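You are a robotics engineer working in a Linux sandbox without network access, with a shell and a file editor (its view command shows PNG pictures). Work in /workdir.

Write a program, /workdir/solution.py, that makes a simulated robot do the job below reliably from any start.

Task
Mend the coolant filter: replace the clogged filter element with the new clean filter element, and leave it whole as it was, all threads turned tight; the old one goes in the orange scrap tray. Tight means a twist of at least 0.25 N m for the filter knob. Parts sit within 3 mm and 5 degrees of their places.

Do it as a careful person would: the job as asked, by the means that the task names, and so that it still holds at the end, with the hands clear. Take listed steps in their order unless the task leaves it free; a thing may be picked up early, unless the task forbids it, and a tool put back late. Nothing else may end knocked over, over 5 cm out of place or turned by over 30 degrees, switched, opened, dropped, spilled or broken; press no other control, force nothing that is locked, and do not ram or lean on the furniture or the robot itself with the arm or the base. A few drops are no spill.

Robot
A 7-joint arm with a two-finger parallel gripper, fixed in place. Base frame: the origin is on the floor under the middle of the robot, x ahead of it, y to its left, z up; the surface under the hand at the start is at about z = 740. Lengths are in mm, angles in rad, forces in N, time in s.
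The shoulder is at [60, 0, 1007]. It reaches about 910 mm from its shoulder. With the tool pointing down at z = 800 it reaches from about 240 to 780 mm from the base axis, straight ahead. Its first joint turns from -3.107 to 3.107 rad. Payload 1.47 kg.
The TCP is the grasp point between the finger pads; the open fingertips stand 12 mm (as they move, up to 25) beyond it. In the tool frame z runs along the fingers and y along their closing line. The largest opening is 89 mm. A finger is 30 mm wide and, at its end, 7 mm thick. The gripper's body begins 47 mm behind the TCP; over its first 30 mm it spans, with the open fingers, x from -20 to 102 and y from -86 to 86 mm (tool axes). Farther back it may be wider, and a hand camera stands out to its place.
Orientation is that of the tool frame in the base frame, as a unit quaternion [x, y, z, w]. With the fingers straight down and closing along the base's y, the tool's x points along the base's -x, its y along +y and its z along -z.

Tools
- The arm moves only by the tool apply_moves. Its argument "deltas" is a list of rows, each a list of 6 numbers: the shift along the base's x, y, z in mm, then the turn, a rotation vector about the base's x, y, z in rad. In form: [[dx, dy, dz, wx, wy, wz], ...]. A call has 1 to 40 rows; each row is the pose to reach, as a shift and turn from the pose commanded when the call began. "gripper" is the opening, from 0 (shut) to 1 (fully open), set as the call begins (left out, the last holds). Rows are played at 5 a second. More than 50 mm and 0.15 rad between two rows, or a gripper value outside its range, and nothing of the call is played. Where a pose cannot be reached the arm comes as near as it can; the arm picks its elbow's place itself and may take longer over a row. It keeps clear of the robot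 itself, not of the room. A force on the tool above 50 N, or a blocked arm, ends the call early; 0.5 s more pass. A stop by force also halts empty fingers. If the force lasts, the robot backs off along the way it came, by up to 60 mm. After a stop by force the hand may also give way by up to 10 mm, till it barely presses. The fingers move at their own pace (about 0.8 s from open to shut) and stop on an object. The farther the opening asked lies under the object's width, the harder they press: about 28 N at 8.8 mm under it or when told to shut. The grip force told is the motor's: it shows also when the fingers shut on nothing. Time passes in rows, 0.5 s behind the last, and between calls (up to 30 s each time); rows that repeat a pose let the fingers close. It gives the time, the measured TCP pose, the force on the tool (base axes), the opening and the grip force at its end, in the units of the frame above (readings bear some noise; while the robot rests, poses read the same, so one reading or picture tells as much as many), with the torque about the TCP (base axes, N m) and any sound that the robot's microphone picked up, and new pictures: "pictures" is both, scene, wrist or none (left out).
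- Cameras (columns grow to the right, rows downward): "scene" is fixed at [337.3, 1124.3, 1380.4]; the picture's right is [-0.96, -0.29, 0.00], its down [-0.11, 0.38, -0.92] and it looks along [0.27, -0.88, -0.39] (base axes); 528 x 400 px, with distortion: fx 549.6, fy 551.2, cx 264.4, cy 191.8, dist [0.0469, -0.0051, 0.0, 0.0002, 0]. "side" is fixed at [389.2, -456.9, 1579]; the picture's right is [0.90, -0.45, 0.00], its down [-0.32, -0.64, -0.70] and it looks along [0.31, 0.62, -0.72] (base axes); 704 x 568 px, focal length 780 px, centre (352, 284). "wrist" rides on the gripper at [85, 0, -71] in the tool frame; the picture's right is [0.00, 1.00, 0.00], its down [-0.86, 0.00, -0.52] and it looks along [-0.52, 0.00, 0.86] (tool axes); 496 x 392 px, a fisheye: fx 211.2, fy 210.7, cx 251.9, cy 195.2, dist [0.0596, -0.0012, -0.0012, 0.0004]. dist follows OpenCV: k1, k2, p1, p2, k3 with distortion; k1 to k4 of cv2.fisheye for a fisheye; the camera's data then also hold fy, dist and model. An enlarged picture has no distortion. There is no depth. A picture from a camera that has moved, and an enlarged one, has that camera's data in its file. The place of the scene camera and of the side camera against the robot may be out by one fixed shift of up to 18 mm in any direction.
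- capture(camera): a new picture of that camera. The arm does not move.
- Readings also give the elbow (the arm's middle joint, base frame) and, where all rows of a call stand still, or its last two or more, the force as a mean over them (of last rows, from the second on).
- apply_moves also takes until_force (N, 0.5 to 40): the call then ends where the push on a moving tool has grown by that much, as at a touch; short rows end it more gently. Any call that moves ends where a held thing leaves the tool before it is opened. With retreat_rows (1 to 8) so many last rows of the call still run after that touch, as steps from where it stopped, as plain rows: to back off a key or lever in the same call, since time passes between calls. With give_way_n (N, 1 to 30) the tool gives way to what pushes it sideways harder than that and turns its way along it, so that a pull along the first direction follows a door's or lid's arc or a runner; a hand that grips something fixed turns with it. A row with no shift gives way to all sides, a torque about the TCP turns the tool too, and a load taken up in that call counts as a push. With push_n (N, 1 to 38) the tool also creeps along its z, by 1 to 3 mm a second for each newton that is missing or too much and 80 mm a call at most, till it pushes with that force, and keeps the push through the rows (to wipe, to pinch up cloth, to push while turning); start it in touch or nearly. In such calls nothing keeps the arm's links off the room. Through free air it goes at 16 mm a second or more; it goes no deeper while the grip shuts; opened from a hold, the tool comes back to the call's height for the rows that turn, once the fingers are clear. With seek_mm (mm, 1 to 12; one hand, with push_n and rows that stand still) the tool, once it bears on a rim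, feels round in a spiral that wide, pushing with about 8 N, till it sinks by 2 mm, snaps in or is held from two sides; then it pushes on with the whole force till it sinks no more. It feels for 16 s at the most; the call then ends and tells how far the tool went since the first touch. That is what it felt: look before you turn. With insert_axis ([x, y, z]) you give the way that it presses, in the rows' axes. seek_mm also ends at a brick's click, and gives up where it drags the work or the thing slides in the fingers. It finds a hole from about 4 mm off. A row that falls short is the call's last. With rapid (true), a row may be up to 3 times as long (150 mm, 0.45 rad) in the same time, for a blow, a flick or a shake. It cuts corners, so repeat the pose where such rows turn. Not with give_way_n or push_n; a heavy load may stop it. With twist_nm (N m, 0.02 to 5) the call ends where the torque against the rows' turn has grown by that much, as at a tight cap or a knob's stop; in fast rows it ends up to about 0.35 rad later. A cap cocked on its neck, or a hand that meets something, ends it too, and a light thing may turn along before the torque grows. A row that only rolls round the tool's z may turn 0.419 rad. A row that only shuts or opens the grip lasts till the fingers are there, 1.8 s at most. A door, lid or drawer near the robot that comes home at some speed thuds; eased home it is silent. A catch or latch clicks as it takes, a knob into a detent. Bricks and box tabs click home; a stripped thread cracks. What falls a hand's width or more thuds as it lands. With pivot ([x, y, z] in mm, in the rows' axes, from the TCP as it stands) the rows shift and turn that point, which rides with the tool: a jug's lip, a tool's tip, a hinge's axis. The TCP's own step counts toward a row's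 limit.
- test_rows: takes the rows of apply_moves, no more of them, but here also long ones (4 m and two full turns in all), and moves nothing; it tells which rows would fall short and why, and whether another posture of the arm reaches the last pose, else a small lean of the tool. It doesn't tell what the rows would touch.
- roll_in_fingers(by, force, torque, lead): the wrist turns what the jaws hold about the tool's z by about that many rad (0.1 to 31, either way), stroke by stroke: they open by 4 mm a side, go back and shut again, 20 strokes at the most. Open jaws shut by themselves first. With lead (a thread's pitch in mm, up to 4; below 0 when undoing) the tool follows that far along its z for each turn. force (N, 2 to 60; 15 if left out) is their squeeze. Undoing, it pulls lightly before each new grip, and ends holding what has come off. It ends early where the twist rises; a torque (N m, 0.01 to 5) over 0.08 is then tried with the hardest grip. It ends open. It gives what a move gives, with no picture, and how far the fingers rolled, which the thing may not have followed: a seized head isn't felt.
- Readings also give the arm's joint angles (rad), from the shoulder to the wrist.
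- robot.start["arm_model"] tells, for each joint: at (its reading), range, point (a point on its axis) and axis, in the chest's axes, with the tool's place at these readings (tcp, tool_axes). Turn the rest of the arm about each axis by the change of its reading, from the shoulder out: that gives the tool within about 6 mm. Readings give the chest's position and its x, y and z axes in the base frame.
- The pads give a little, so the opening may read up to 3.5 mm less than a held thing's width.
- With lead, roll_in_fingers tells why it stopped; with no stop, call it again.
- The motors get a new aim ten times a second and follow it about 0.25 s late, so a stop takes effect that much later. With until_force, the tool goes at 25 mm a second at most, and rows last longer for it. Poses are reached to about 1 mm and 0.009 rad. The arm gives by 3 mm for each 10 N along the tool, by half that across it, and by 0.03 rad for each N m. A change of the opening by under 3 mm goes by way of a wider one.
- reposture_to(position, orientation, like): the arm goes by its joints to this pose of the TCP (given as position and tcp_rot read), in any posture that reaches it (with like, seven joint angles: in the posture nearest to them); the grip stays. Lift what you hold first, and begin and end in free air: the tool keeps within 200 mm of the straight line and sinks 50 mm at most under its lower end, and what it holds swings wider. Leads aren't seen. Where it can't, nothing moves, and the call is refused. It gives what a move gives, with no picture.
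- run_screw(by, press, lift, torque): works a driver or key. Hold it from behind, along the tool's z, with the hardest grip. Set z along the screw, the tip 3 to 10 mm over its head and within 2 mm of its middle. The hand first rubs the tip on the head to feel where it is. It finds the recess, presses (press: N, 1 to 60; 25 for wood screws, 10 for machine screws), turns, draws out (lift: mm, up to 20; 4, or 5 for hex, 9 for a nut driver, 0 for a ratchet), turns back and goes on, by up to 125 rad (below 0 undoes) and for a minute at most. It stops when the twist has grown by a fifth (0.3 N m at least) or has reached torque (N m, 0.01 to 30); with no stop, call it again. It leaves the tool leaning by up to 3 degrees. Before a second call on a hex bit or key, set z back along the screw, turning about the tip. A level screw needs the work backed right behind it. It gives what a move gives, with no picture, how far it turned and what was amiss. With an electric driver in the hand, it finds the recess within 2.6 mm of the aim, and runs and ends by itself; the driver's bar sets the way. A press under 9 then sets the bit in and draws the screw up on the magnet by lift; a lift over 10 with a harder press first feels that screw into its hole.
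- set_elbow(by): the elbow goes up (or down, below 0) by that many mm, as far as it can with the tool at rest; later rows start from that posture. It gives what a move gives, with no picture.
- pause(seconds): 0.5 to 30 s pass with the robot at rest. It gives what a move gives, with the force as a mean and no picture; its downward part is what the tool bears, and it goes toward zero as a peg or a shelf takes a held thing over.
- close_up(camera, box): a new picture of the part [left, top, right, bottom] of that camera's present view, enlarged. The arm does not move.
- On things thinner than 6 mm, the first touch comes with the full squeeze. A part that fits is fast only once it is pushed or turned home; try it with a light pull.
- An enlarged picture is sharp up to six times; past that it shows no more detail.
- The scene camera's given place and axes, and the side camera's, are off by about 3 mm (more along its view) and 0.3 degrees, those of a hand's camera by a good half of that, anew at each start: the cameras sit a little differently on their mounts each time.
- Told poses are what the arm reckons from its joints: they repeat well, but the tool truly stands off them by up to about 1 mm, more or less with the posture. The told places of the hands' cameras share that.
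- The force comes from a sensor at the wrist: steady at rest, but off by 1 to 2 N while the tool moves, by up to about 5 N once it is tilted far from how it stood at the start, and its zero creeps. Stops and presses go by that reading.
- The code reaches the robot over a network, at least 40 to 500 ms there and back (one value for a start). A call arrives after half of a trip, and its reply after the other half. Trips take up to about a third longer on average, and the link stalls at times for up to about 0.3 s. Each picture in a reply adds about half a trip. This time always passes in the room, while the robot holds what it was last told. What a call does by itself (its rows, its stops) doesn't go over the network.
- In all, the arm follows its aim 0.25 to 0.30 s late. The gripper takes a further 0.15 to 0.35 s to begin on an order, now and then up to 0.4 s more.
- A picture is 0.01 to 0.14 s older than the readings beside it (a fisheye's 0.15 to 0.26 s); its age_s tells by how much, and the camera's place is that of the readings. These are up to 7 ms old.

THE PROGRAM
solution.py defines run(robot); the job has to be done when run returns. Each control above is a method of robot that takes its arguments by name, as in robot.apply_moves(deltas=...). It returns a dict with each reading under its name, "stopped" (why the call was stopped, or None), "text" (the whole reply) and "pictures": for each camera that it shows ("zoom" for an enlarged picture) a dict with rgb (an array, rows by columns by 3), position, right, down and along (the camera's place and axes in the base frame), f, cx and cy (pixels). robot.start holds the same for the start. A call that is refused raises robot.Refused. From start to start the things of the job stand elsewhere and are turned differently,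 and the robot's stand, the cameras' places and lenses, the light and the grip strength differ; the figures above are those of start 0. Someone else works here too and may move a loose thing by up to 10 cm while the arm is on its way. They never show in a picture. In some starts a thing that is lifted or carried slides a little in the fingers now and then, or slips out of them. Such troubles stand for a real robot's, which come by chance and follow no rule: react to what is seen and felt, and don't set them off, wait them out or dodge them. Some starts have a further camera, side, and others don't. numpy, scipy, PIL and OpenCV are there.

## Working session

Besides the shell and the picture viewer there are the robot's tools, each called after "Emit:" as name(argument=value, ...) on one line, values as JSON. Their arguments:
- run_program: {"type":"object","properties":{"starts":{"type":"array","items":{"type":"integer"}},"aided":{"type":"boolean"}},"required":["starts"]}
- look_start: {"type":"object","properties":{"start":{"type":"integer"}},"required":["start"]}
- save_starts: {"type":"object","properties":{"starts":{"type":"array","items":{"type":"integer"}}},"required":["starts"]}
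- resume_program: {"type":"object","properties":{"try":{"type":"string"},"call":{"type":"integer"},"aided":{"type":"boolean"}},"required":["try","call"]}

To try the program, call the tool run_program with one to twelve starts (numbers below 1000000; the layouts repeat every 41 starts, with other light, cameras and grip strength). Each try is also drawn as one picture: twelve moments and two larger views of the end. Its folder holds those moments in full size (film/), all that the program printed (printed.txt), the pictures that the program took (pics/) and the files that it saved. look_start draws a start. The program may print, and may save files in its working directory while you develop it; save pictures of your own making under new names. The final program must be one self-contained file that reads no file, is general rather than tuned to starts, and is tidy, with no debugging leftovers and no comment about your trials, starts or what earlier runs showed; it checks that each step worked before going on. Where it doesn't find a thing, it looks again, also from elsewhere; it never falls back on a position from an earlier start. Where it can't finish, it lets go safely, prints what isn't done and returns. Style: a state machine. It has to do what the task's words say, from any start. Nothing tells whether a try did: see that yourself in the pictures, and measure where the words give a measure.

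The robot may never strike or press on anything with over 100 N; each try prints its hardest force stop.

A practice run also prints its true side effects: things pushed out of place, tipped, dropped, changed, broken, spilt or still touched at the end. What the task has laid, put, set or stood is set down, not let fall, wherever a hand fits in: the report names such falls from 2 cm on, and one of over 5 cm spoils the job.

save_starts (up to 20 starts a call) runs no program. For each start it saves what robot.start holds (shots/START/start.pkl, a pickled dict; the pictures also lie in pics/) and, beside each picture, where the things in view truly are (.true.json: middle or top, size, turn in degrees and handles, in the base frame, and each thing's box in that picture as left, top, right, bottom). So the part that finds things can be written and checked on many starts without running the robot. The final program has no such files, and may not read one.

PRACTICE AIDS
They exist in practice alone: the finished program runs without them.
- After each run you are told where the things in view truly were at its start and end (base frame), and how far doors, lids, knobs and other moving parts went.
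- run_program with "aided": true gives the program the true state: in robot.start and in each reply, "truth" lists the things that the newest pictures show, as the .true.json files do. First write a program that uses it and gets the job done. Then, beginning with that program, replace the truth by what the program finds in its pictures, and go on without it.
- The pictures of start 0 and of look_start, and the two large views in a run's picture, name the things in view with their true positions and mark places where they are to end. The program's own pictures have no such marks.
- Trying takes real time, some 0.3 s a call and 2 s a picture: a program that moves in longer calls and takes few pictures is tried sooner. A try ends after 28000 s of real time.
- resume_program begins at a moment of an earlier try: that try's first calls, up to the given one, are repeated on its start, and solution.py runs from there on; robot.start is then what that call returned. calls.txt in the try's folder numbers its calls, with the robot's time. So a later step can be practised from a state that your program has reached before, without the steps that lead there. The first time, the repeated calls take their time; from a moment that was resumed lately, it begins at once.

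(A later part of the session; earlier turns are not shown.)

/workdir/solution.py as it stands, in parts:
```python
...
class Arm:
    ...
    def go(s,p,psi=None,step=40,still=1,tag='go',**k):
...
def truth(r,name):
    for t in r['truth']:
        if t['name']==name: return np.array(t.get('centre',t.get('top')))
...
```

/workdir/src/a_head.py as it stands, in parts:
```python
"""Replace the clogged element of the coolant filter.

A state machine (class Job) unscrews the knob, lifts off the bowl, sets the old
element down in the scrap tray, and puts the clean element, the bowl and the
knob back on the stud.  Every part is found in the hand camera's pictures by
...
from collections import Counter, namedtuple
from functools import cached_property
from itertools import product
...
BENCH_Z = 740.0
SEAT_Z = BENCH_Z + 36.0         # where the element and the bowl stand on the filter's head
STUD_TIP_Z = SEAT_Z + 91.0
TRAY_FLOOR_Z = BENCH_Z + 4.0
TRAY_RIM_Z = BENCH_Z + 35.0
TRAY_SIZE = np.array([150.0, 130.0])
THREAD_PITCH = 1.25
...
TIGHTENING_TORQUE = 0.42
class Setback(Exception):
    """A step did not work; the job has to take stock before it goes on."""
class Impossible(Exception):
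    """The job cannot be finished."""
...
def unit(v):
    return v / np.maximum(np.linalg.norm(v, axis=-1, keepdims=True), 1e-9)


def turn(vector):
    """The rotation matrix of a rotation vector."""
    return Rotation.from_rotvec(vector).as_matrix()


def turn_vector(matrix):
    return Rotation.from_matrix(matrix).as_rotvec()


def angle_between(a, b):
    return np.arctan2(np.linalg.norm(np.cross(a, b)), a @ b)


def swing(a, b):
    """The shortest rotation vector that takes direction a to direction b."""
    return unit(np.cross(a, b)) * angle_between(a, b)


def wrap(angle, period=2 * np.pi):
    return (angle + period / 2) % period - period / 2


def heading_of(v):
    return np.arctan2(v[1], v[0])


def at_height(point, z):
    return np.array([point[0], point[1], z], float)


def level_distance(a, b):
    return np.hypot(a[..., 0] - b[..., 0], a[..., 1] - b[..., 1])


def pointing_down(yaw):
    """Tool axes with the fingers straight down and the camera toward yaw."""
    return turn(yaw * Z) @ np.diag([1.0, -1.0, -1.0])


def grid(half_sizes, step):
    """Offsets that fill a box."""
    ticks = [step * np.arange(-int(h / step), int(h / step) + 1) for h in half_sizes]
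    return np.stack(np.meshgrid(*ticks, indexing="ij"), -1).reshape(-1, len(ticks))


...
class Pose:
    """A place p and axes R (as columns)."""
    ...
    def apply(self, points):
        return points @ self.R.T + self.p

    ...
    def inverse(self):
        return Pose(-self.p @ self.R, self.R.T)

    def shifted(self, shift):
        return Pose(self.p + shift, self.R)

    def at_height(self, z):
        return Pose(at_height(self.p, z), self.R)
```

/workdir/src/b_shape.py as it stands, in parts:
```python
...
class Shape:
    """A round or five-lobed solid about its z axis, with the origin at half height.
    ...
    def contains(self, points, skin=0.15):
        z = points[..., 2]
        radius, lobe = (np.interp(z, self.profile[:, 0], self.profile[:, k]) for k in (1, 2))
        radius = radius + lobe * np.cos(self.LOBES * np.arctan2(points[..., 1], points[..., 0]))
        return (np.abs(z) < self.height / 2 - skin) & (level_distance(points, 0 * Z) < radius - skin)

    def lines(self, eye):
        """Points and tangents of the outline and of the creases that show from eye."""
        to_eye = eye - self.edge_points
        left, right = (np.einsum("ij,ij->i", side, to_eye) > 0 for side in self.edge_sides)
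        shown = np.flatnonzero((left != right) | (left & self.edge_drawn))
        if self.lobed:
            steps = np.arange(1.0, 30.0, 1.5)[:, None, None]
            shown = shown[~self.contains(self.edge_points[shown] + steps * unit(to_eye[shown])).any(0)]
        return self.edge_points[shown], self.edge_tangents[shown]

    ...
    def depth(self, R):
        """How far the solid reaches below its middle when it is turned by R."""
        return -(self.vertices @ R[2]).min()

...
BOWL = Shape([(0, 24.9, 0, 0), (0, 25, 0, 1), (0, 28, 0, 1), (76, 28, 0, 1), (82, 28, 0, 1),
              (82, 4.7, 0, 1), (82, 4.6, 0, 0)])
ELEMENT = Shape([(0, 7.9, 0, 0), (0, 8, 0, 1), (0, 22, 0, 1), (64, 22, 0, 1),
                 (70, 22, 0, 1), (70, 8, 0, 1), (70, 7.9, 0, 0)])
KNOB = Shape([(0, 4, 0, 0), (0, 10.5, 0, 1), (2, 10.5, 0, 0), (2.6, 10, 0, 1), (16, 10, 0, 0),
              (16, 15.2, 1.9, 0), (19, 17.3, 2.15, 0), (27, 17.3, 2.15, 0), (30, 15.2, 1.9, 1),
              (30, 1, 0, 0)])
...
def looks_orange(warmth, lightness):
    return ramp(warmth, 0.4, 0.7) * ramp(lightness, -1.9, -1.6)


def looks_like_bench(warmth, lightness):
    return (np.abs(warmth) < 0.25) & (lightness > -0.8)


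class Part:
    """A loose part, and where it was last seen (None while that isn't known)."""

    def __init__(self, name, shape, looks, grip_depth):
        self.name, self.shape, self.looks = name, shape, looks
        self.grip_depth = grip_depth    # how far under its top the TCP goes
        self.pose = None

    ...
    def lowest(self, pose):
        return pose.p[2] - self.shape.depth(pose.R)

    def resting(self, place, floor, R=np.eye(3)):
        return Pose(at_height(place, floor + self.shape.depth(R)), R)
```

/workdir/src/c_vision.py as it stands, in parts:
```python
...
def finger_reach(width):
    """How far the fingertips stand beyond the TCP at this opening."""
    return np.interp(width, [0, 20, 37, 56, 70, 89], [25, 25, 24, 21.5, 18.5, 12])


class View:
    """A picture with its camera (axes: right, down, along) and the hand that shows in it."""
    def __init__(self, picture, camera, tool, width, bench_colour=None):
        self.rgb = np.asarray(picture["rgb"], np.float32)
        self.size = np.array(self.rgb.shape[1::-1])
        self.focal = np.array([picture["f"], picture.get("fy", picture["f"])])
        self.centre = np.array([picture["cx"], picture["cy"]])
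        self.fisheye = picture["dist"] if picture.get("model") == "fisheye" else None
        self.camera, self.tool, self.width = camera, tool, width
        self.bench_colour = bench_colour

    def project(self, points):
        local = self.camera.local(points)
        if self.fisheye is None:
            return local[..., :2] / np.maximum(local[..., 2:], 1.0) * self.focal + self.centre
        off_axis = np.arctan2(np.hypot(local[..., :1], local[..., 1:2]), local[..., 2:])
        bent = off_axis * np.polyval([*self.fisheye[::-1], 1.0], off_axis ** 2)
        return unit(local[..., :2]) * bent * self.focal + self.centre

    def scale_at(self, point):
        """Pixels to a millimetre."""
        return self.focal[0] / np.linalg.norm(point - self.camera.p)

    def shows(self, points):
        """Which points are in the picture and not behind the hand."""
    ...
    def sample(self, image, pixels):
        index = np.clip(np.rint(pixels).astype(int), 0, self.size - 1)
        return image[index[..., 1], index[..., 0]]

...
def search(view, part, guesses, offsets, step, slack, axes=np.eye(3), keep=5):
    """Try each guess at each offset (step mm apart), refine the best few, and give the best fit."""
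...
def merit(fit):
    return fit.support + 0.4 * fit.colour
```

View /workdir/v/a.png

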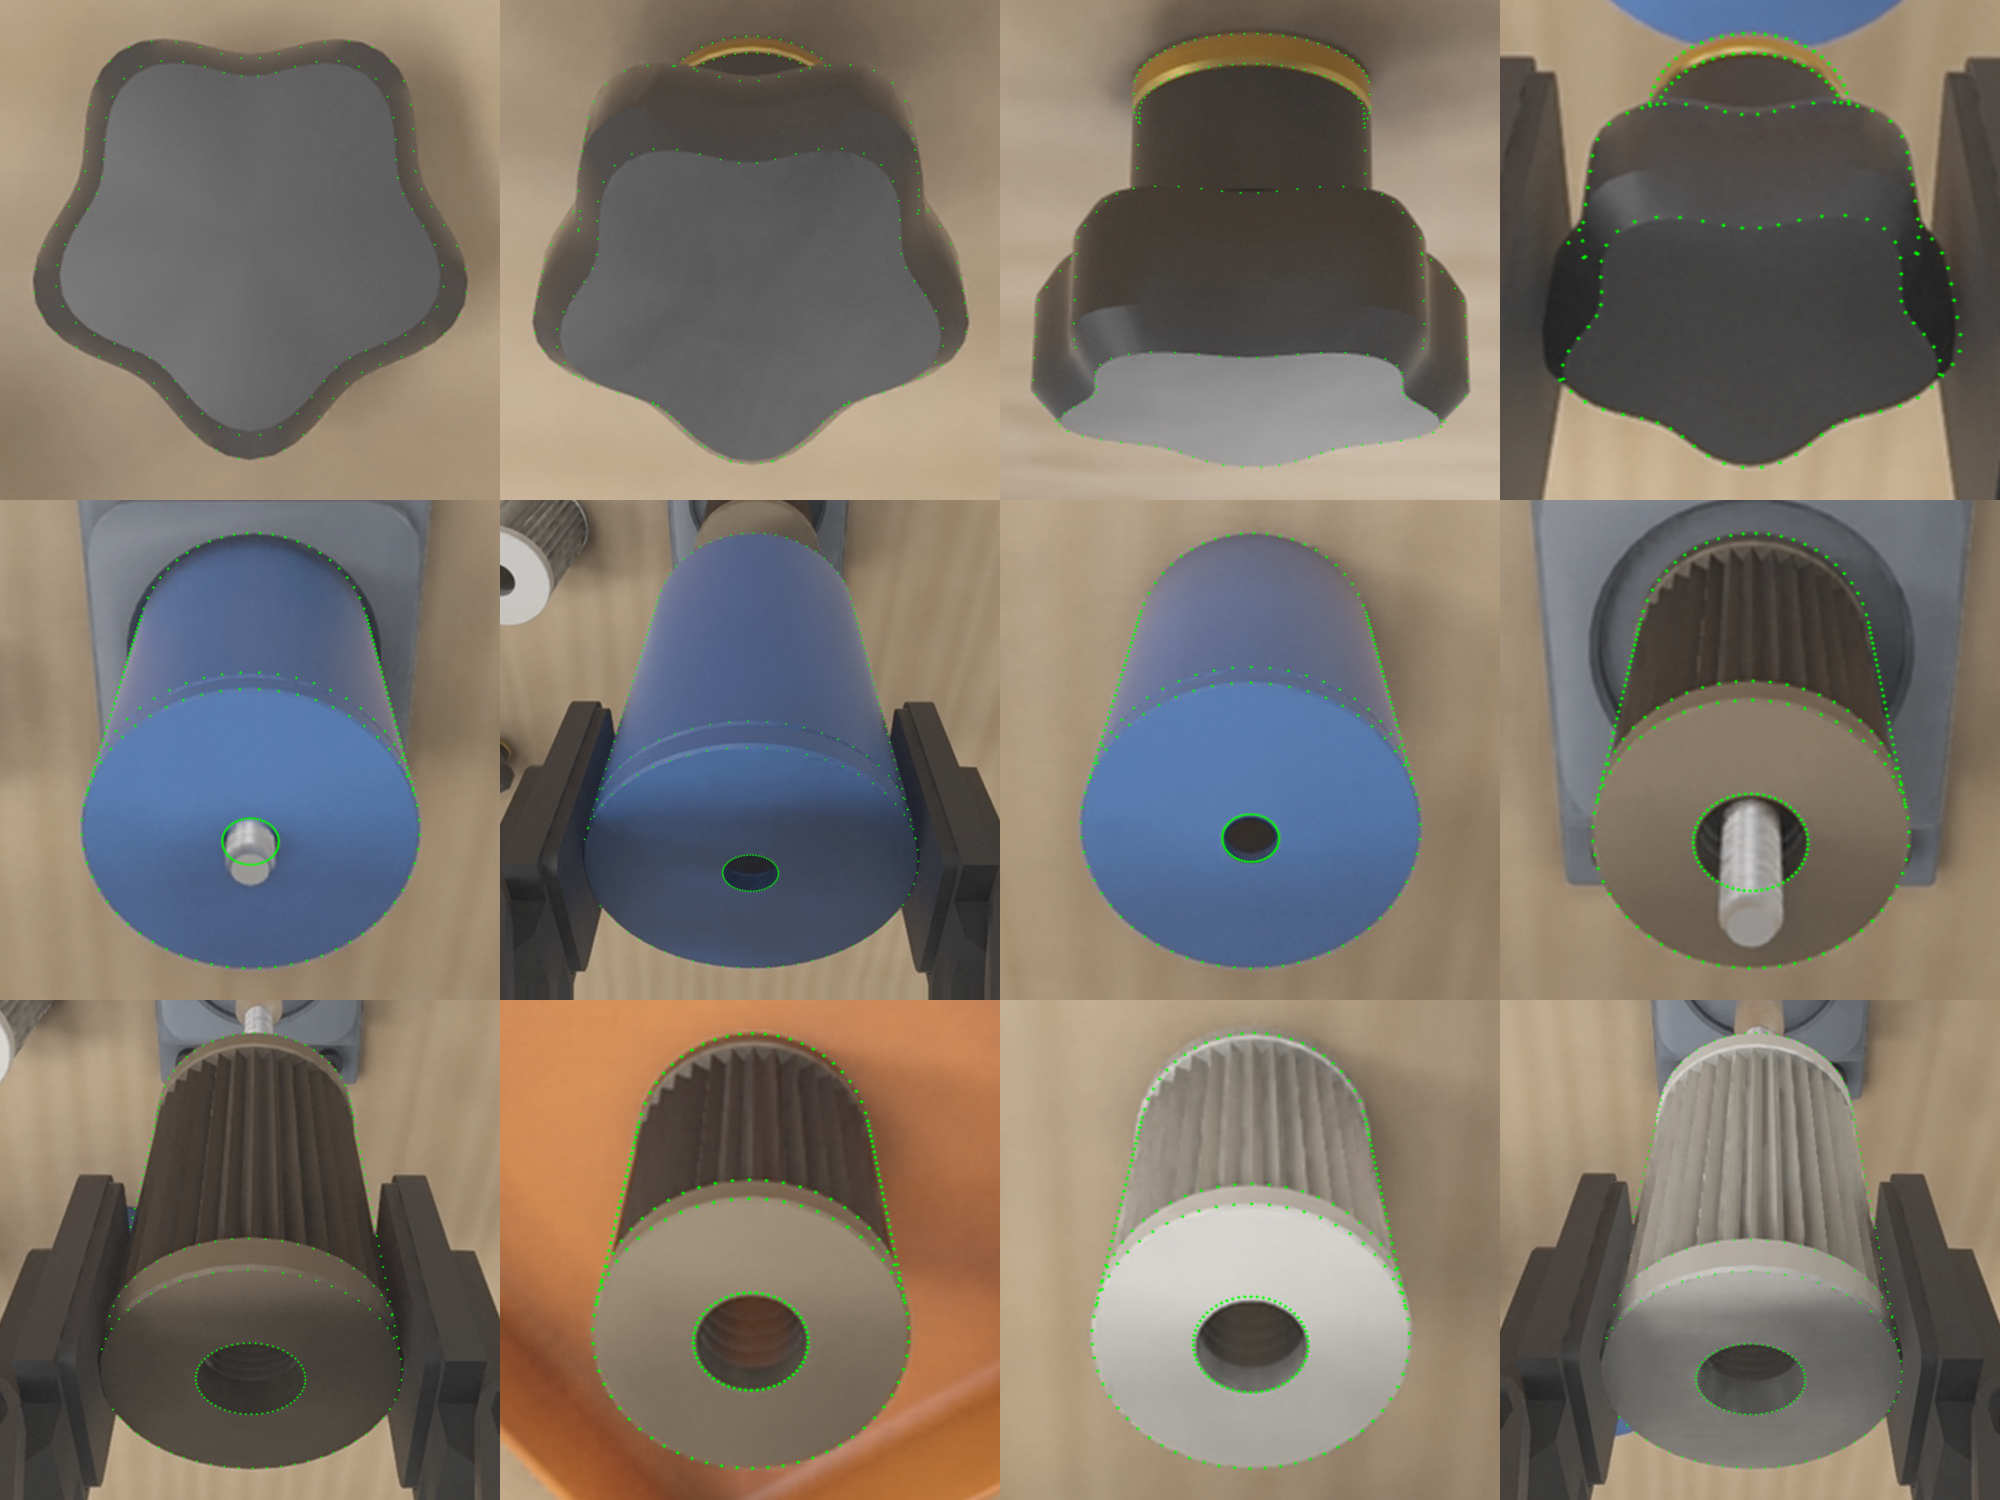

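```bash
cd /workdir; python3 - <<'E'
s=open('src/b_shape.py').read()
s=s.replace('''ELEMENT = Shape([(0, 7.9, 0, 0), (0, 8, 0, 1), (0, 22, 0, 1), (64, 22, 0, 1),
                 (70, 22, 0, 1), (70, 8, 0, 1), (70, 7.9, 0, 0)])''','''ELEMENT = Shape([(0, 7.7, 0, 0), (0, 7.8, 0, 1), (0, 21.8, 0, 1), (4, 22, 0, 1), (4.1, 21.3, 0, 0),
                 (63.9, 21.3, 0, 0), (64, 22, 0, 1), (70, 21.8, 0, 1), (70, 7.8, 0, 1), (70, 7.7, 0, 0)])''')
s=s.replace('''        if self.lobed:
            steps = np.arange(1.0, 30.0, 1.5)[:, None, None]
            shown = shown[~self.contains(self.edge_points[shown] + steps * unit(to_eye[shown])).any(0)]
''','''        steps = np.arange(1.0, 30.0, 1.5)[:, None, None]
        shown = shown[~self.contains(self.edge_points[shown] + steps * unit(to_eye[shown])).any(0)]
''')
s=s.replace('''looks, grip_depth):
        self.name, self.shape, self.looks = name, shape, looks
''','''looks, seat, grip_depth):
        self.name, self.shape, self.looks = name, shape, looks
        self.seat = seat                # height of its foot in the whole filter
''')
open('src/b_shape.py','w').write(s)
s=open('src/c_vision.py').read()
s=s.replace('np.array([picture["cx"], picture["cy"]])','np.array([picture["cx"], picture["cy"]]) - 0.5')
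s+='''def convincing(fit):
    return fit.support > 0.5 and fit.colour > 0.2 and merit(fit) > 0.75


def attitudes(shape, tilt, headings):
    """Axes of a shape that leans by tilt from upright, toward so many headings."""
    if not 0 < tilt < np.pi:
        return [turn(tilt * Y) @ spin for spin in shape.spins()]
    two_lobes_down = turn(np.pi * Z)
    return [turn(Z * 2 * np.pi * k / headings) @ turn(tilt * Y) @ two_lobes_down for k in range(headings)]


def recognise(view, part, spot):
    """Fit a part that shows near spot, whichever way it stands, lies or leans."""
    eye, shape = view.camera.p, part.shape

    def in_sight(floor, R):
        return Pose(eye + (spot - eye) * (floor + shape.depth(R) - eye[2]) / (spot[2] - eye[2]), R)

    slack = [6, 6, 6, 0.1, 0.1, 0.3]
    guesses = [in_sight(part.seat, R) for R in shape.spins()]
    guesses += [in_sight(BENCH_Z, R) for tilt in (0, np.pi / 2, np.pi) for R in attitudes(shape, tilt, 36)]
    fit = search(view, part, guesses, grid([30, 30, 0], 2.5), 2.5, slack, keep=8)
    if fit.support < 0.65:
        guesses = [in_sight(floor, R) for floor in (BENCH_Z, SEAT_Z + 50) for tilt in np.radians(range(15, 180, 15))
                   for R in attitudes(shape, tilt, round(24 * np.sin(tilt)))]
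        offsets = grid([21, 21, 0], 3.5) @ turn(swing(Z, eye - spot)).T
        fit = max(fit, search(view, part, guesses, offsets, 3.5, [30, 30, 30, 0.3, 0.3, 0.3], keep=10), key=merit)
    return fit


# ------------------------------------------------------------ the bench's map

CELL = 4.0
MAP_X, MAP_Y = np.meshgrid(np.arange(160.0, 1100.0, CELL), np.arange(-640.0, 760.0, CELL), indexing="ij")


def map_points(z):
    return np.stack([MAP_X, MAP_Y, np.full_like(MAP_X, z)], -1)


def map_value(layer, points):
    row = np.clip(np.rint((points[..., 0] - MAP_X[0, 0]) / CELL).astype(int), 0, layer.shape[0] - 1)
    column = np.clip(np.rint((points[..., 1] - MAP_Y[0, 0]) / CELL).astype(int), 0, layer.shape[1] - 1)
    return layer[row, column]


def from_above(view, z, load=None):
    """A picture laid on the level z: its colours, and which cells show past the hand and its load."""
    points = map_points(z)
    pixels = view.project(points)
    shown = view.shows(points)
    if load is not None:
        cover = np.zeros(view.rgb.shape[:2], np.uint8)
        cv2.fillConvexPoly(cover, cv2.convexHull(np.rint(view.project(load)).astype(np.int32)), 1)
        shown &= view.sample(cv2.dilate(cover, np.ones((9, 9), np.uint8)), pixels) == 0
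    return [view.sample(channel, pixels) for channel in view.colours], shown


def beyond_bench(view):
    """Cells that belong to something large which is not the bench: the leaflet, walls, the floor."""
    colours, shown = from_above(view, BENCH_Z)
    bench = ndimage.binary_opening(looks_like_bench(*colours) & shown, iterations=3)
    square = np.ones((int(180 / CELL),) * 2, np.uint8)
    return cv2.morphologyEx((~bench).astype(np.uint8), cv2.MORPH_OPEN, square) > 0


def likely_spots(view, part, count=4):
    """Places where a blob of the part's colour and size shows, the likeliest first."""
    z = BENCH_Z + part.shape.height / 2
    colours, shown = from_above(view, z)
    likeness = part.looks(*colours) * shown
    size = part.shape.radius / CELL
    blobs = ndimage.gaussian_filter(likeness, 0.6 * size) - 0.8 * ndimage.gaussian_filter(likeness, 2 * size)
    points, eye = map_points(z), view.camera.p
    blobs[map_value(beyond_bench(view), eye + (points - eye) * (BENCH_Z - eye[2]) / (z - eye[2]))] *= 0.4
    peaks = (blobs == ndimage.maximum_filter(blobs, int(4 * size))) & (blobs > 0.1)
    return points[peaks][np.argsort(-blobs[peaks])[:count]]


def fit_tray(view, load=None):
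    """The pose of the tray's floor, or None if too little of the tray shows."""
    colours, shown = from_above(view, TRAY_RIM_Z, load)
    evidence = ((2 * looks_orange(*colours) - 1) * shown).astype(np.float32)
    stencil = grid([100, 100, 0], CELL)
    side = round(np.sqrt(len(stencil)))
    best, tray = 0.35, None
    for yaw in np.radians(range(0, 180, 5)):
        inside = (np.abs((stencil @ turn(yaw * Z))[:, :2]) < TRAY_SIZE / 2).all(1).reshape(side, side)
        score = cv2.filter2D(evidence, -1, (inside / inside.sum()).astype(np.float32))
        if score.max() > best:
            cell = np.unravel_index(score.argmax(), score.shape)
            best, tray = score.max(), Pose([MAP_X[cell], MAP_Y[cell], TRAY_FLOOR_Z], turn(yaw * Z))
    return tray


def port_heading(view, stud):
    """The heading of the line through the two red port caps of the filter's head."""
    points = map_points(BENCH_Z + 20)
    points = points[level_distance(points, stud) < 80]
    red, green, _ = view.sample(view.rgb, view.project(points)).T
    return np.angle(np.exp(2j * heading_of((points - stud).T))[red > 1.9 * green + 10].sum()) / 2


def box_distance(points, half_sizes):
    outside = np.abs(points) - half_sizes
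    return np.linalg.norm(np.maximum(outside, 0), axis=-1) + np.minimum(outside.max(-1), 0)


def cylinder_distance(points, radius, half_height):
    return box_distance(np.stack([level_distance(points, 0 * Z), points[..., 2]], -1), [radius, half_height])


class Bench:
    """What stands where."""

    def __init__(self, parts):
        self.parts = parts
        self.head = None        # on the bench under the stud, with x along the ports
        self.tray = None
        self.margin = None      # map of the distance to the leaflet and to the bench's edges
        self.taken = []         # places that turned out not to be free

    def outline(self, view):
        beyond = beyond_bench(view)
        self.margin = CELL * (ndimage.distance_transform_edt(~beyond) - ndimage.distance_transform_edt(beyond))

    def clearance(self, points, ignore=None):
        """The distance from points to the nearest thing that stands on the bench."""
        local = self.head.local(points)
        leaflet = map_value(self.margin, points) + 0.45 * local[..., 2]
        distances = [box_distance(local, [76, 50, 9]), box_distance(local, [46, 41, 42]),
                     box_distance(local, [70, 11, 32]), cylinder_distance(local, 7, STUD_TIP_Z - BENCH_Z),
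                     np.where(points[..., 0] > self.head.p[0] + 60, leaflet, np.inf)]
        if self.tray is not None:
            wall = np.abs(box_distance(self.tray.local(points)[..., :2], TRAY_SIZE / 2 - 2))
            distances.append(box_distance(np.stack([wall, local[..., 2]], -1), [3, TRAY_RIM_Z - BENCH_Z]))
        for part in self.parts:
            if part is not ignore and part.pose is not None:
                distances.append(cylinder_distance(part.pose.local(points), part.shape.radius, part.shape.height / 2))
        return np.min(distances, 0)

    def free_places(self, part, near, count=12):
        """Roomy places on the bare bench, those close to near first."""
        points = map_points(BENCH_Z + 20)[::5, ::5].reshape(-1, 3)
        radius = level_distance(points, 0 * Z)
        points = points[(radius > 440) & (radius < 710) & (map_value(self.margin, points) > 90)]
        room = self.clearance(points, part)
        if self.tray is not None:
            room = np.minimum(room, box_distance(self.tray.local(points)[:, :2], TRAY_SIZE / 2))
        for place in self.taken:
            room = np.minimum(room, level_distance(points, place) - 20)
        cost = level_distance(points, near) + 8 * np.maximum(85 - room, 0)
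        return points[np.argsort(cost)[:count]]

    def on_stud(self, part):
        return level_distance(part.pose.p, self.head.p) < 8 and angle_between(part.pose.axis, Z) < 0.25

    def seated(self, part):
        foot = part.foot(part.pose)
        return (level_distance(part.pose.p, self.head.p) < 2.8 and abs(foot[2] - part.seat) < 2.0
                and angle_between(part.pose.axis, Z) < np.radians(4))

    def in_tray(self, part):
        inside = np.abs(self.tray.local(part.pose.p)[:2]) < TRAY_SIZE / 2 - 15
        return inside.all() and part.lowest(part.pose) < TRAY_FLOOR_Z + 5


'''
open('src/c_vision.py','w').write(s)
E
cat > src/d_arm.py <<'E'
# ------------------------------------------------------------ arm and camera

FULL_OPENING = 89.0


def tool_axes(yaw, tilt=0.0):
    """Tool axes with a level closing line; tilt swings the fingers toward yaw, and the camera up."""
    return pointing_down(yaw) @ turn(tilt * Y)


def hand_balls(width):
    """Balls (x, y, z, radius in the tool frame) that cover the hand and its camera."""
    gap, tip = width / 2, finger_reach(width)
    half = [(x, gap + 4, tip - 4, 4.5) for x in (-11, 0, 11)]
    half += [(x, gap + 7, tip - back, 7.5) for x in (-8, 8) for back in (14, 28, 42)]
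    half += [(0, gap + 16, tip - 58, 16), (0, gap + 28, -72, 16), (0, 25, -72, 27), (0, 15, -110, 36)]
    middle = [(0, 0, -72, 27), (0, 0, -160, 52), (0, 0, -225, 55), (-47, 0, -100, 26),
              (60, 0, -100, 14), (91, 0, -80, 21)]
    return np.concatenate([half, np.multiply(half, [1, -1, 1, 1]), middle])


class Arm:
    """Moves the tool to poses in the base frame, and keeps track of the commanded one."""

    def __init__(self, robot):
        self.robot = robot
        model = robot.start["arm_model"]
        shoulder, elbow, wrist = np.array(model["point"])[[0, 3, 4]]
        self.shoulder = shoulder + robot.start["chest position"]
        self.stretch = np.linalg.norm(elbow - shoulder) + np.linalg.norm(wrist - elbow)
        self.wrist_in_tool = np.array(model["tool_axes"]) @ (wrist - model["tcp"])
        self.take_over(robot.start)

    @property
    def width(self):
        return self.reading["width"]

    @property
    def measured(self):
        return Pose(self.reading["position"], Rotation.from_quat(self.reading["tcp_rot"]).as_matrix())

    def take_over(self, reading):
        """Go on from a reading after the robot has moved by itself."""
        self.reading = reading
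        self.pose = self.measured
        self.rests = 1

    def azimuth(self, point):
        return heading_of(point - self.shoulder)

    def wrist(self, pose):
        inward = turn(swing(-Z, pose.axis)) @ unit(at_height(self.shoulder - pose.p, 0))
        return pose.p + self.wrist_in_tool[2] * pose.axis + np.hypot(*self.wrist_in_tool[:2]) * inward

    def reaches(self, pose):
        return 0.38 < np.linalg.norm(self.wrist(pose) - self.shoulder) / self.stretch < 0.99

    def lean_and_roll(self, pose, near=0.0):
        """A pose's lean from straight down, and about where it puts the last joint."""
        lean = swing(-Z, pose.axis)
        roll = self.azimuth(pose.p) - heading_of(turn(-lean) @ pose.R[:, 0])
        return lean, near + wrap(roll - near)

    def path(self, target, speed):
        """Rows along a straight line, eased at both ends, that keep the last joint within its range."""
        lean0, roll0 = self.lean_and_roll(self.pose, self.reading["joint angles"][6])
        lean1, roll1 = self.lean_and_roll(target)
        yaw0, yaw1 = self.azimuth(self.pose.p) - roll0, self.azimuth(target.p) - roll1
        shift = target.p - self.pose.p
        rows = max(np.linalg.norm(shift) / (speed / 5), np.hypot(yaw1 - yaw0, np.linalg.norm(lean1 - lean0)) / 0.125)
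        steps = [0.35, 0.65, *[1.0] * int(rows - 1), 0.65, 0.35] if rows > 1 else [1.0]
        return [Pose(self.pose.p + s * shift,
                     turn(lean0 + s * (lean1 - lean0)) @ pointing_down(yaw0 + s * (yaw1 - yaw0)))
                for s in np.cumsum(steps) / np.sum(steps)]

    def play(self, poses, **options):
        """Play poses as rows, in as many calls as they need; False if they were cut short."""
        while poses:
            turns = [turn_vector(pose.R @ self.pose.R.T) for pose in poses[:40]]
            count = next((k for k, w in enumerate(turns) if np.linalg.norm(w) > 2.9), len(turns))
            played, poses = poses[:count], poses[count:]
            rows = [np.r_[pose.p - self.pose.p, w].tolist() for pose, w in zip(played, turns)]
            self.reading = self.robot.apply_moves(deltas=rows, **options)
            if self.reading["stopped"] and "until_force" in options:
                way = unit(played[-1].p - self.pose.p)
                nearest = min(played, key=lambda pose: np.linalg.norm(pose.p - self.measured.p))
                self.pose = nearest.shifted(way * (way @ (self.measured.p - nearest.p)))
            elif self.reading["stopped"] or "push_n" in options:
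                self.take_over(self.reading)
            else:
                self.pose = played[-1]
            if self.reading["stopped"]:
                return False
        return True

    def move(self, target, speed=200.0, width=None):
        """Move through free air."""
        options = {} if width is None else {"gripper": min(width / FULL_OPENING, 1.0)}
        if not self.play(self.path(target, speed) + [target], **options):
            raise Setback(f"a move was stopped: {self.reading['stopped']}")
        shift, twist = self.measured.p - target.p, turn_vector(self.measured.R @ target.R.T)
        if np.linalg.norm(shift) > 5 or np.linalg.norm(twist) > 0.06:
            self.take_over(self.reading)
            raise Setback("the arm fell short of a pose")
        self.rests += 1
        trust = max(1 / self.rests, 0.15)
        self.pose = Pose(target.p + trust * shift, turn(trust * twist) @ target.R)

    def feel(self, target, speed, force):
        """Move until the tool meets something; True if it did."""
        return not self.play(self.path(target, speed) + [target], until_force=force)

    def grip(self, width):
        self.play([self.pose] * 2, gripper=float(np.clip(width / FULL_OPENING, 0, 1)))

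    def roll(self, by, torque):
        """Turn a threaded part stroke by stroke; gives the reason why it stopped."""
        self.take_over(self.robot.roll_in_fingers(by=by, force=20, torque=torque,
                                                  lead=float(np.sign(by)) * THREAD_PITCH))
        return self.reading["stopped"] or ""


class HandCamera:
    """Takes pictures, and places them with the camera's true seat on the hand."""

    def __init__(self, robot, arm):
        self.robot, self.arm = robot, arm
        self.lens = robot.start["pictures"]["wrist"]
        tool = Pose(robot.start["position"], np.transpose(robot.start["arm_model"]["tool_axes"]))
        self.mount = tool.inverse() @ self.told_pose(self.lens)
        self.mount_error = np.zeros(3)
        self.bench_colour = None

    @staticmethod
    def told_pose(picture):
        return Pose(picture["position"], np.transpose([picture["right"], picture["down"], picture["along"]]))

    def view(self, picture, tool=None):
        if tool is None:
            told = self.told_pose(picture) @ self.mount.inverse()
            aim = self.arm.pose
            tool = Pose((told.p + aim.p) / 2, turn(turn_vector(told.R @ aim.R.T) / 2) @ aim.R)
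        return View(picture, tool @ self.mount.shifted(self.mount_error), tool, self.arm.width, self.bench_colour)

    def wide(self):
        view = self.view(self.robot.capture(camera="wrist")["pictures"]["wrist"])
        if self.bench_colour is None:
            below = at_height(view.camera.p, BENCH_Z) + grid([120, 350, 0], 10)
            self.bench_colour = np.median(view.sample(view.rgb, view.project(below[view.shows(below)])), 0)
            view.bench_colour = self.bench_colour
        return view

    def close_up(self, point, radius):
        """An enlarged picture of a ball round point."""
        whole = self.view(self.lens, self.arm.pose)
        half = np.clip(radius * whole.scale_at(point), 36, 110)
        middle = np.clip(whole.project(point), half, whole.size - half)
        box = np.rint(np.r_[middle - half, middle + half]).astype(int).tolist()
        return self.view(self.robot.close_up(camera="wrist", box=box)["pictures"]["zoom"])

    def looking_down_from(self, eye):
        """The tool pose that puts the camera at eye, looking straight down."""
        R = tool_axes(self.arm.azimuth(eye), angle_between(self.mount.axis, Z))
        return Pose(eye - R @ self.mount.p, R)


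E
cat > src/e_hand.py <<'E'
# ------------------------------------------------------------------ handling

LOOKOUTS = np.array([(490, 40, 1250), (620, -170, 1160), (620, 260, 1160), (380, -200, 1200), (380, 300, 1200)], float)
STAND_OFF = 60.0                    # the tool looks at a part from this far behind its grasp
USUAL_ROLL = -np.pi / 2             # of the last joint, wherever there is room for it
TILT_RANGE = np.radians([-46, 61])  # of the tool, low over the bench


def lean_of(grip):
    """The tilt of the tool at which a part that is held like this stands upright."""
    return np.arctan2(grip.axis[0], -grip.axis[2])


class Hand:
    """Finds, takes, carries and sets down parts."""

    def __init__(self, arm, camera, bench):
        self.arm, self.camera, self.bench = arm, camera, bench
        self.held = None
        self.grip = None    # pose of the held part in the tool frame

    # ---- moving

    def load(self, tool):
        return None if self.held is None else (tool @ self.grip).apply(self.held.shape.vertices)

    def check_load(self):
        if self.held is not None and self.arm.width < 2 * self.held.shape.radius - 8:
            part, self.held = self.held, None
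            raise Setback(f"the {part.name} slipped out of the fingers")

    def overhead(self, tool):
        """The pose above tool at which the hand and its load pass over everything."""
        balls = hand_balls(FULL_OPENING / 2)
        rise = STUD_TIP_Z + 30 - (tool.apply(balls[:, :3])[:, 2] - balls[:, 3]).min()
        if self.held is not None:
            rise = max(rise, STUD_TIP_Z + 13 - self.load(tool)[:, 2].min())
        return tool.shifted(Z * max(rise, 0.0))

    def move(self, target, width=None):
        self.arm.move(target, 200.0 if self.held is None else 130.0, width)
        self.check_load()

    def feel(self, target, speed, force):
        """Move until something is met twice at the same place; True if so."""
        last = None
        for _ in range(8):
            met = self.arm.feel(target, speed, force)
            self.check_load()
            if not met:
                return False
            if last is not None and np.linalg.norm(self.arm.pose.p - last) < 1.0:
                break
            last = self.arm.pose.p
        return True

    def travel(self, target, width=None):
        """Go to target, over the top of things unless it is close by."""
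        here = self.arm.pose
        if level_distance(here.p, target.p) > 12 or np.linalg.norm(turn_vector(here.R @ target.R.T)) > 0.35:
            if self.overhead(here).p[2] > here.p[2] + 2:
                self.move(self.overhead(here))
            if self.overhead(target).p[2] > target.p[2] + 2:
                self.move(self.overhead(target), width)
        self.move(target, width)

    def over_stud(self, z, roll=USUAL_ROLL):
        stud = self.bench.head.p
        return Pose(at_height(stud, z), tool_axes(self.arm.azimuth(stud) - roll))

    # ---- planning

    @staticmethod
    def opening_for(part):
        return 2 * part.shape.radius + 22

    def awkwardness(self, tool, part):
        """The cost of working at a pose: high where the hand has little room, endless out of reach."""
        balls = hand_balls(self.opening_for(part))
        behind = tool.shifted(-STAND_OFF * tool.axis)
        roll = self.arm.lean_and_roll(tool)[1]
        centres = tool.apply(balls[:, :3])
        bulky = balls[:, 3] > 10
        if (abs(roll) > 2.6 or (centres[:, 2] - balls[:, 3])[bulky].min() < BENCH_Z + 5
                or not all(self.arm.reaches(pose) for pose in (tool, behind, self.overhead(behind).shifted(20 * Z)))):
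            return np.inf
        centres, radii = np.vstack([centres, self.arm.wrist(tool)]), np.r_[balls[:, 3], 60]
        way = np.array([0 * Z, (behind.p - tool.p) / 2, behind.p - tool.p, behind.p - tool.p + 40 * Z, 30 * Z])
        room = (self.bench.clearance(centres + way[:, None], part) - radii).min()
        return 0.02 * max(15 - room, 0) + 0.5 * max(4 - room, 0) + 0.03 * abs(roll - USUAL_ROLL)

    def grasp(self, part, R):
        """The tool pose with axes R that takes the part between the pads."""
        pose, shape = part.pose, part.shape
        along = shape.height / 2 - part.grip_depth - 10
        if not shape.lobed:
            along *= -R[:, 2] @ pose.axis
        tool = Pose(pose.p + along * pose.axis - 10 * R[:, 2], R)
        corners = tool.apply(np.array([(x, 0, finger_reach(2 * shape.radius - 4)) for x in (-15, 15)]))
        return tool.shifted(Z * max(max(part.lowest(pose), BENCH_Z) + 2.5 - corners[:, 2].min(), 0))

    def plan_grasp(self, part, any_way_up=False):
        """The tool axes for taking a part; they leave it as near to upright in the hand as there is room for."""
        pose = part.pose
        if self.bench.on_stud(part):
            return self.over_stud(0).R
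        if abs(pose.axis[2]) > np.cos(0.2):
            yaws = heading_of(pose.R[:, 0]) + np.radians(range(0, 360, 36 if part.shape.lobed else 15))
        else:
            yaws = heading_of(pose.axis) + np.array([0, np.pi])

        def cost(choice):
            tool = self.grasp(part, tool_axes(*choice))
            lean = 0.0 if any_way_up else lean_of(tool.inverse() @ pose)
            return lean ** 2 + 0.7 * choice[1] ** 2 + 0.2 * (choice[1] != 0) + self.awkwardness(tool, part)

        best = min(product(yaws, np.radians([0, 10, 20, 30, 40, 47, 54, -10, -20, -30, -40])), key=cost)
        if np.isinf(cost(best)):
            raise Impossible(f"the {part.name} is out of reach")
        return tool_axes(*best)

    def placing(self, R, place, floor):
        """The tool pose near axes R that rests the held part on floor, squarely on an end or on its side."""
        axis = R @ self.grip.axis
        square = Z * np.sign(axis[2]) if abs(axis[2]) > 0.7 else unit(at_height(axis, 0))
        return self.held.resting(place, floor, turn(swing(axis, square)) @ R @ self.grip.R) @ self.grip.inverse()

    def plan_placing(self, places, floor, any_way_up=False):
        """The tool axes and the place for setting the held part down.

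        It is stood upright if this grip allows; else it is laid with its foot away from the robot,
        so that the next grip can stand it up.
        """
        lean = lean_of(self.grip)
        lying = not (any_way_up or TILT_RANGE[0] < lean < TILT_RANGE[1])
        tilt = wrap(lean, np.pi / 2) if any_way_up else lean - lying * np.sign(lean) * np.pi / 2

        def cost(choice):
            rank, yaw = choice
            tool = self.placing(tool_axes(yaw, tilt), places[rank], floor)
            askew = wrap(heading_of(-(tool @ self.grip).axis) - self.arm.azimuth(tool.p))
            return 0.005 * rank + lying * askew ** 2 + self.awkwardness(tool, self.held)

        best = min(product(range(len(places)), np.radians(range(0, 360, 20))), key=cost)
        if np.isinf(cost(best)):
            raise Setback(f"no way to set the {self.held.name} down")
        return tool_axes(best[1], tilt), places[best[0]]

    # ---- looking

    def look_out(self, eye):
        """A wide picture from high above the bench."""
        self.travel(self.camera.looking_down_from(eye), None if self.held else FULL_OPENING)
        view = self.camera.wide()
        self.bench.tray = fit_tray(view, self.load(view.tool)) or self.bench.tray
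        return view

    def spot(self, part, view):
        """Look closely at the likely blobs of a wide picture; True if one of them is the part."""
        fits = []
        for spot in likely_spots(view, part):
            fits.append(recognise(self.camera.close_up(spot, 85), part, spot))
            if convincing(fits[-1]) and fits[-1].support > 0.65:
                break
        best = max(filter(convincing, fits), key=merit, default=None)
        part.pose = best and best.pose
        return best is not None

    def find(self, part):
        if not any(self.spot(part, self.look_out(eye)) for eye in LOOKOUTS):
            raise Impossible(f"the {part.name} is nowhere to be seen")

    def look_at(self, part):
        """Measure a part near its last known pose; it is lost if it isn't there."""
        pose, shape = part.pose, part.shape
        view = self.camera.close_up(pose.p, shape.height / 2 + 35)
        turns = shape.spins()
        if pose.axis[2] < np.cos(0.2):
            turns += [turn(np.pi * Y) @ spin for spin in turns]
        fit = search(view, part, [Pose(pose.p, pose.R @ R) for R in turns], grid([10, 10, 4], 2), 2,
                     [5, 5, 5, 0.05, 0.05, 0.3])
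        part.pose = fit.pose if convincing(fit) else None
        return convincing(fit)

    def locate(self, part, any_way_up=False):
        """Bring the open hand behind the part and measure it; gives the tool axes for taking it."""
        for _ in range(5):
            if part.pose is None:
                self.find(part)
            expected, R = part.pose, self.plan_grasp(part, any_way_up)
            self.travel(self.grasp(part, R).shifted(-STAND_OFF * R[:, 2]), self.opening_for(part))
            if (self.look_at(part) and np.linalg.norm(part.pose.p - expected.p) < 12
                    and angle_between(part.pose.axis, expected.axis) < 0.12):
                return R
        raise Setback(f"the {part.name} is not where it seemed to be")

    def look_in_hand(self):
        """Measure how the held part sits between the pads, where it may have slid and tipped."""
        part, grip = self.held, self.grip
        view = self.camera.close_up((self.arm.pose @ grip).p, part.shape.height / 2 + 28)
        tool = view.tool
        slack = [5, 1, 5, 0.02, 0.1, 0.2]
        for span, tips, spins in ((6, [0, -0.05, 0.05], 1), (20, np.arange(-0.9, 0.91, 0.06), 4)):
            guesses = [tool @ Pose(grip.p, turn(tip * Y) @ grip.R @ spin)
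                       for tip in tips for spin in part.shape.spins(spins)]
            fit = search(view, part, guesses, grid([span, 0, span], 1.5) @ tool.R.T, 1.5, slack, tool.R)
            if convincing(fit) and fit.support > 0.7:
                break
        if not convincing(fit):
            raise Setback(f"cannot make out the {part.name} in the fingers")
        self.grip = tool.inverse() @ fit.pose

    # ---- taking and setting down

    def close_on(self, part):
        self.arm.grip(2 * part.shape.radius - 14)
        if abs(self.arm.width - 2 * part.shape.radius + 1) > 5:
            part.pose = None
            raise Setback(f"the fingers missed the {part.name}")
        self.held, self.grip, part.pose = part, self.arm.pose.inverse() @ part.pose, None

    def take(self, part, R):
        """Grip a part that has just been located, and lift it clear."""
        behind = self.grasp(part, R).shifted(-STAND_OFF * R[:, 2])
        self.move(behind.shifted(15 * R[:, 2]))
        blocked = self.feel(self.grasp(part, R), 25, 6)
        if blocked or not self.look_at(part) or np.linalg.norm(self.grasp(part, R).p - self.arm.pose.p) > 6:
            part.pose = None
            self.move(behind)
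            raise Setback(f"the {part.name} is not between the fingers")
        if np.linalg.norm(self.grasp(part, R).p - self.arm.pose.p) > 1:
            self.move(self.grasp(part, R))
        self.close_on(part)
        self.lift()

    def lift(self):
        """Raise the held part, gently for as long as it may catch on something."""
        here, top = self.arm.pose, self.overhead(self.arm.pose)
        at_filter = level_distance((here @ self.grip).p, self.bench.head.p) < 50
        if self.feel(top if at_filter else here.shifted(10 * Z), 25, 18):
            raise Setback(f"the {self.held.name} is caught")
        if not at_filter:
            self.move(top)
        self.look_in_hand()

    def release(self):
        """Open the fingers, draw back, and see how the part stands."""
        part, self.held = self.held, None
        part.pose = self.arm.pose @ self.grip
        self.arm.grip(self.opening_for(part))
        self.arm.move(self.arm.pose.shifted(-STAND_OFF * self.arm.pose.axis), 80.0)
        self.look_at(part)

    def lower(self, R, place, floor):
        """Lower the held part from above place until it bears on floor, and let go."""
        self.move(self.placing(R, place, floor).shifted(40 * Z))
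        self.look_in_hand()
        down = self.placing(R, place, floor)
        met = self.feel(down.shifted(5 * Z), 25, 5) or self.feel(down.shifted(-12 * Z), 8, 3)
        if not met or self.arm.pose.p[2] > down.p[2] + 3:
            self.look_in_hand()
            if not met or self.held.lowest(self.arm.pose @ self.grip) > floor + 3:
                self.bench.taken.append(place)
                raise Setback(f"the {self.held.name} did not come to rest where it should")
        self.release()

    def set_aside(self, near):
        """Set the held part down on a free place of the bench."""
        for _ in range(4):
            R, place = self.plan_placing(self.bench.free_places(self.held, near), BENCH_Z)
            self.travel(self.overhead(self.placing(R, place, BENCH_Z)))
            view = self.camera.wide()
            colours, shown = from_above(view, BENCH_Z, self.load(view.tool))
            patch = shown & (level_distance(map_points(0), place) < self.held.shape.radius + 20)
            bare = (np.abs(colours[0]) < 0.3) & (colours[1] > -1.1)
            if (patch & ~bare).sum() * CELL ** 2 < 400:
                return self.lower(R, place, BENCH_Z)
            self.bench.taken.append(place)
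            self.look_in_hand()
        raise Setback("no free place on the bench")

    def set_in_tray(self):
        for _ in range(5):
            if self.bench.tray is None and not any(self.look_out(eye) and self.bench.tray for eye in LOOKOUTS):
                raise Impossible("the scrap tray is nowhere to be seen")
            R, place = self.plan_placing([self.bench.tray.p], TRAY_FLOOR_Z, any_way_up=True)
            down = self.placing(R, place, TRAY_FLOOR_Z)
            for stop in (self.overhead(down), down.shifted(45 * Z)):
                self.travel(stop)
                view = self.camera.wide()
                self.bench.tray = fit_tray(view, self.load(view.tool))
                if self.bench.tray is None or level_distance(self.bench.tray.p, place) > 14:
                    break
            else:
                return self.lower(R, place, TRAY_FLOOR_Z)
        raise Setback("the scrap tray is not where it seemed to be")

    def holds_squarely(self):
        """Whether the held part sits well enough in the fingers to go on the stud."""
        top = self.grip.p + self.grip.axis * self.held.shape.height / 2
        sunk = top[2] + self.held.grip_depth
        return angle_between(self.grip.axis, -Z) < 0.21 and abs(top[0]) < 8 and -6 < sunk < 12

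    def on_axis(self, foot_z, roll=USUAL_ROLL):
        """The tool pose that holds the part upright on the stud's axis."""
        return self.placing(self.over_stud(0, roll).R, self.bench.head.p, foot_z)

    def thread_on(self, narrows, roll=USUAL_ROLL):
        """Lower the held part over the stud, slowly at the heights of its foot where the way narrows.

        The last of these is where it has to come to bear.
        """
        self.travel(self.overhead(self.on_axis(STUD_TIP_Z + 13, roll)))
        self.look_in_hand()
        self.move(self.on_axis(STUD_TIP_Z + 7, roll))
        nudges = [0 * Z, 0 * Z] + [1.2 * turn(k * np.pi / 3 * Z) @ X for k in (0, 3, 1, 4, 2, 5)]
        for attempt, nudge in enumerate(nudges):
            if attempt:
                self.feel(self.arm.pose.shifted(4 * Z), 15, 18)
                self.feel(self.on_axis(self.foot_height(), roll).shifted(nudge), 10, 12)
            stages = [(z + above, speed) for z in narrows for above, speed in ((4, 25), (-4, 8))]
            stages[-1] = (narrows[-1] - 8, 6)
            met = any(self.feel(self.on_axis(z, roll).shifted(nudge), speed, 5)
                      for z, speed in stages if z < self.foot_height() - 1)
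            self.look_in_hand()
            if met and self.foot_height() < narrows[-1] + 1.3:
                return
        raise Setback(f"the {self.held.name} does not go down over the stud")

    def foot_height(self):
        return self.held.foot(self.arm.pose @ self.grip)[2]


E
cat > src/f_job.py <<'E'
# ------------------------------------------------------------- state machine

class State(Enum):
    SURVEY = "find the filter, the clean element and the tray"
    MEASURE = "measure where the stud is"
    UNSCREW_KNOB = "unscrew the knob and set it aside"
    REMOVE_BOWL = "lift off the bowl"
    SCRAP_ELEMENT = "put the clogged element in the scrap tray"
    FIT_ELEMENT = "fit the clean element"
    FIT_BOWL = "put the bowl back"
    START_KNOB = "start the knob on its thread"
    TIGHTEN_KNOB = "turn the knob tight"
    INSPECT = "look the work over"
    RECOVER = "get clear after a setback"
    GIVE_UP = "let go safely"
    DONE = "done"


STEPS = list(State)[:list(State).index(State.RECOVER)]
TRIES_PER_STEP = 7


class Job:
    """Each state is a method that checks its own result and returns the next state."""

    def __init__(self, robot):
        self.robot = robot
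        self.knob = Part("knob", KNOB, looks_black, SEAT_Z + BOWL.height, -3.0)
        self.bowl = Part("bowl", BOWL, looks_blue, SEAT_Z, 10.0)
        self.clogged = Part("clogged element", ELEMENT, looks_brown, SEAT_Z, 10.0)
        self.clean = Part("clean element", ELEMENT, looks_white, SEAT_Z, 10.0)
        self.bench = Bench([self.knob, self.bowl, self.clogged, self.clean])
        self.arm = Arm(robot)
        self.camera = HandCamera(robot, self.arm)
        self.hand = Hand(self.arm, self.camera, self.bench)
        self.step = State.SURVEY
        self.setbacks = Counter()

    def run(self):
        state = State.SURVEY
        while state is not State.DONE:
            if state in STEPS:
                self.step = state
            try:
                state = getattr(self, state.name.lower())()
            except (Setback, self.robot.Refused) as trouble:
                print(f"Setback while trying to {state.value}: {trouble}")
                self.setbacks[self.step] += 1
                state = State.RECOVER if self.setbacks[self.step] < TRIES_PER_STEP else State.GIVE_UP
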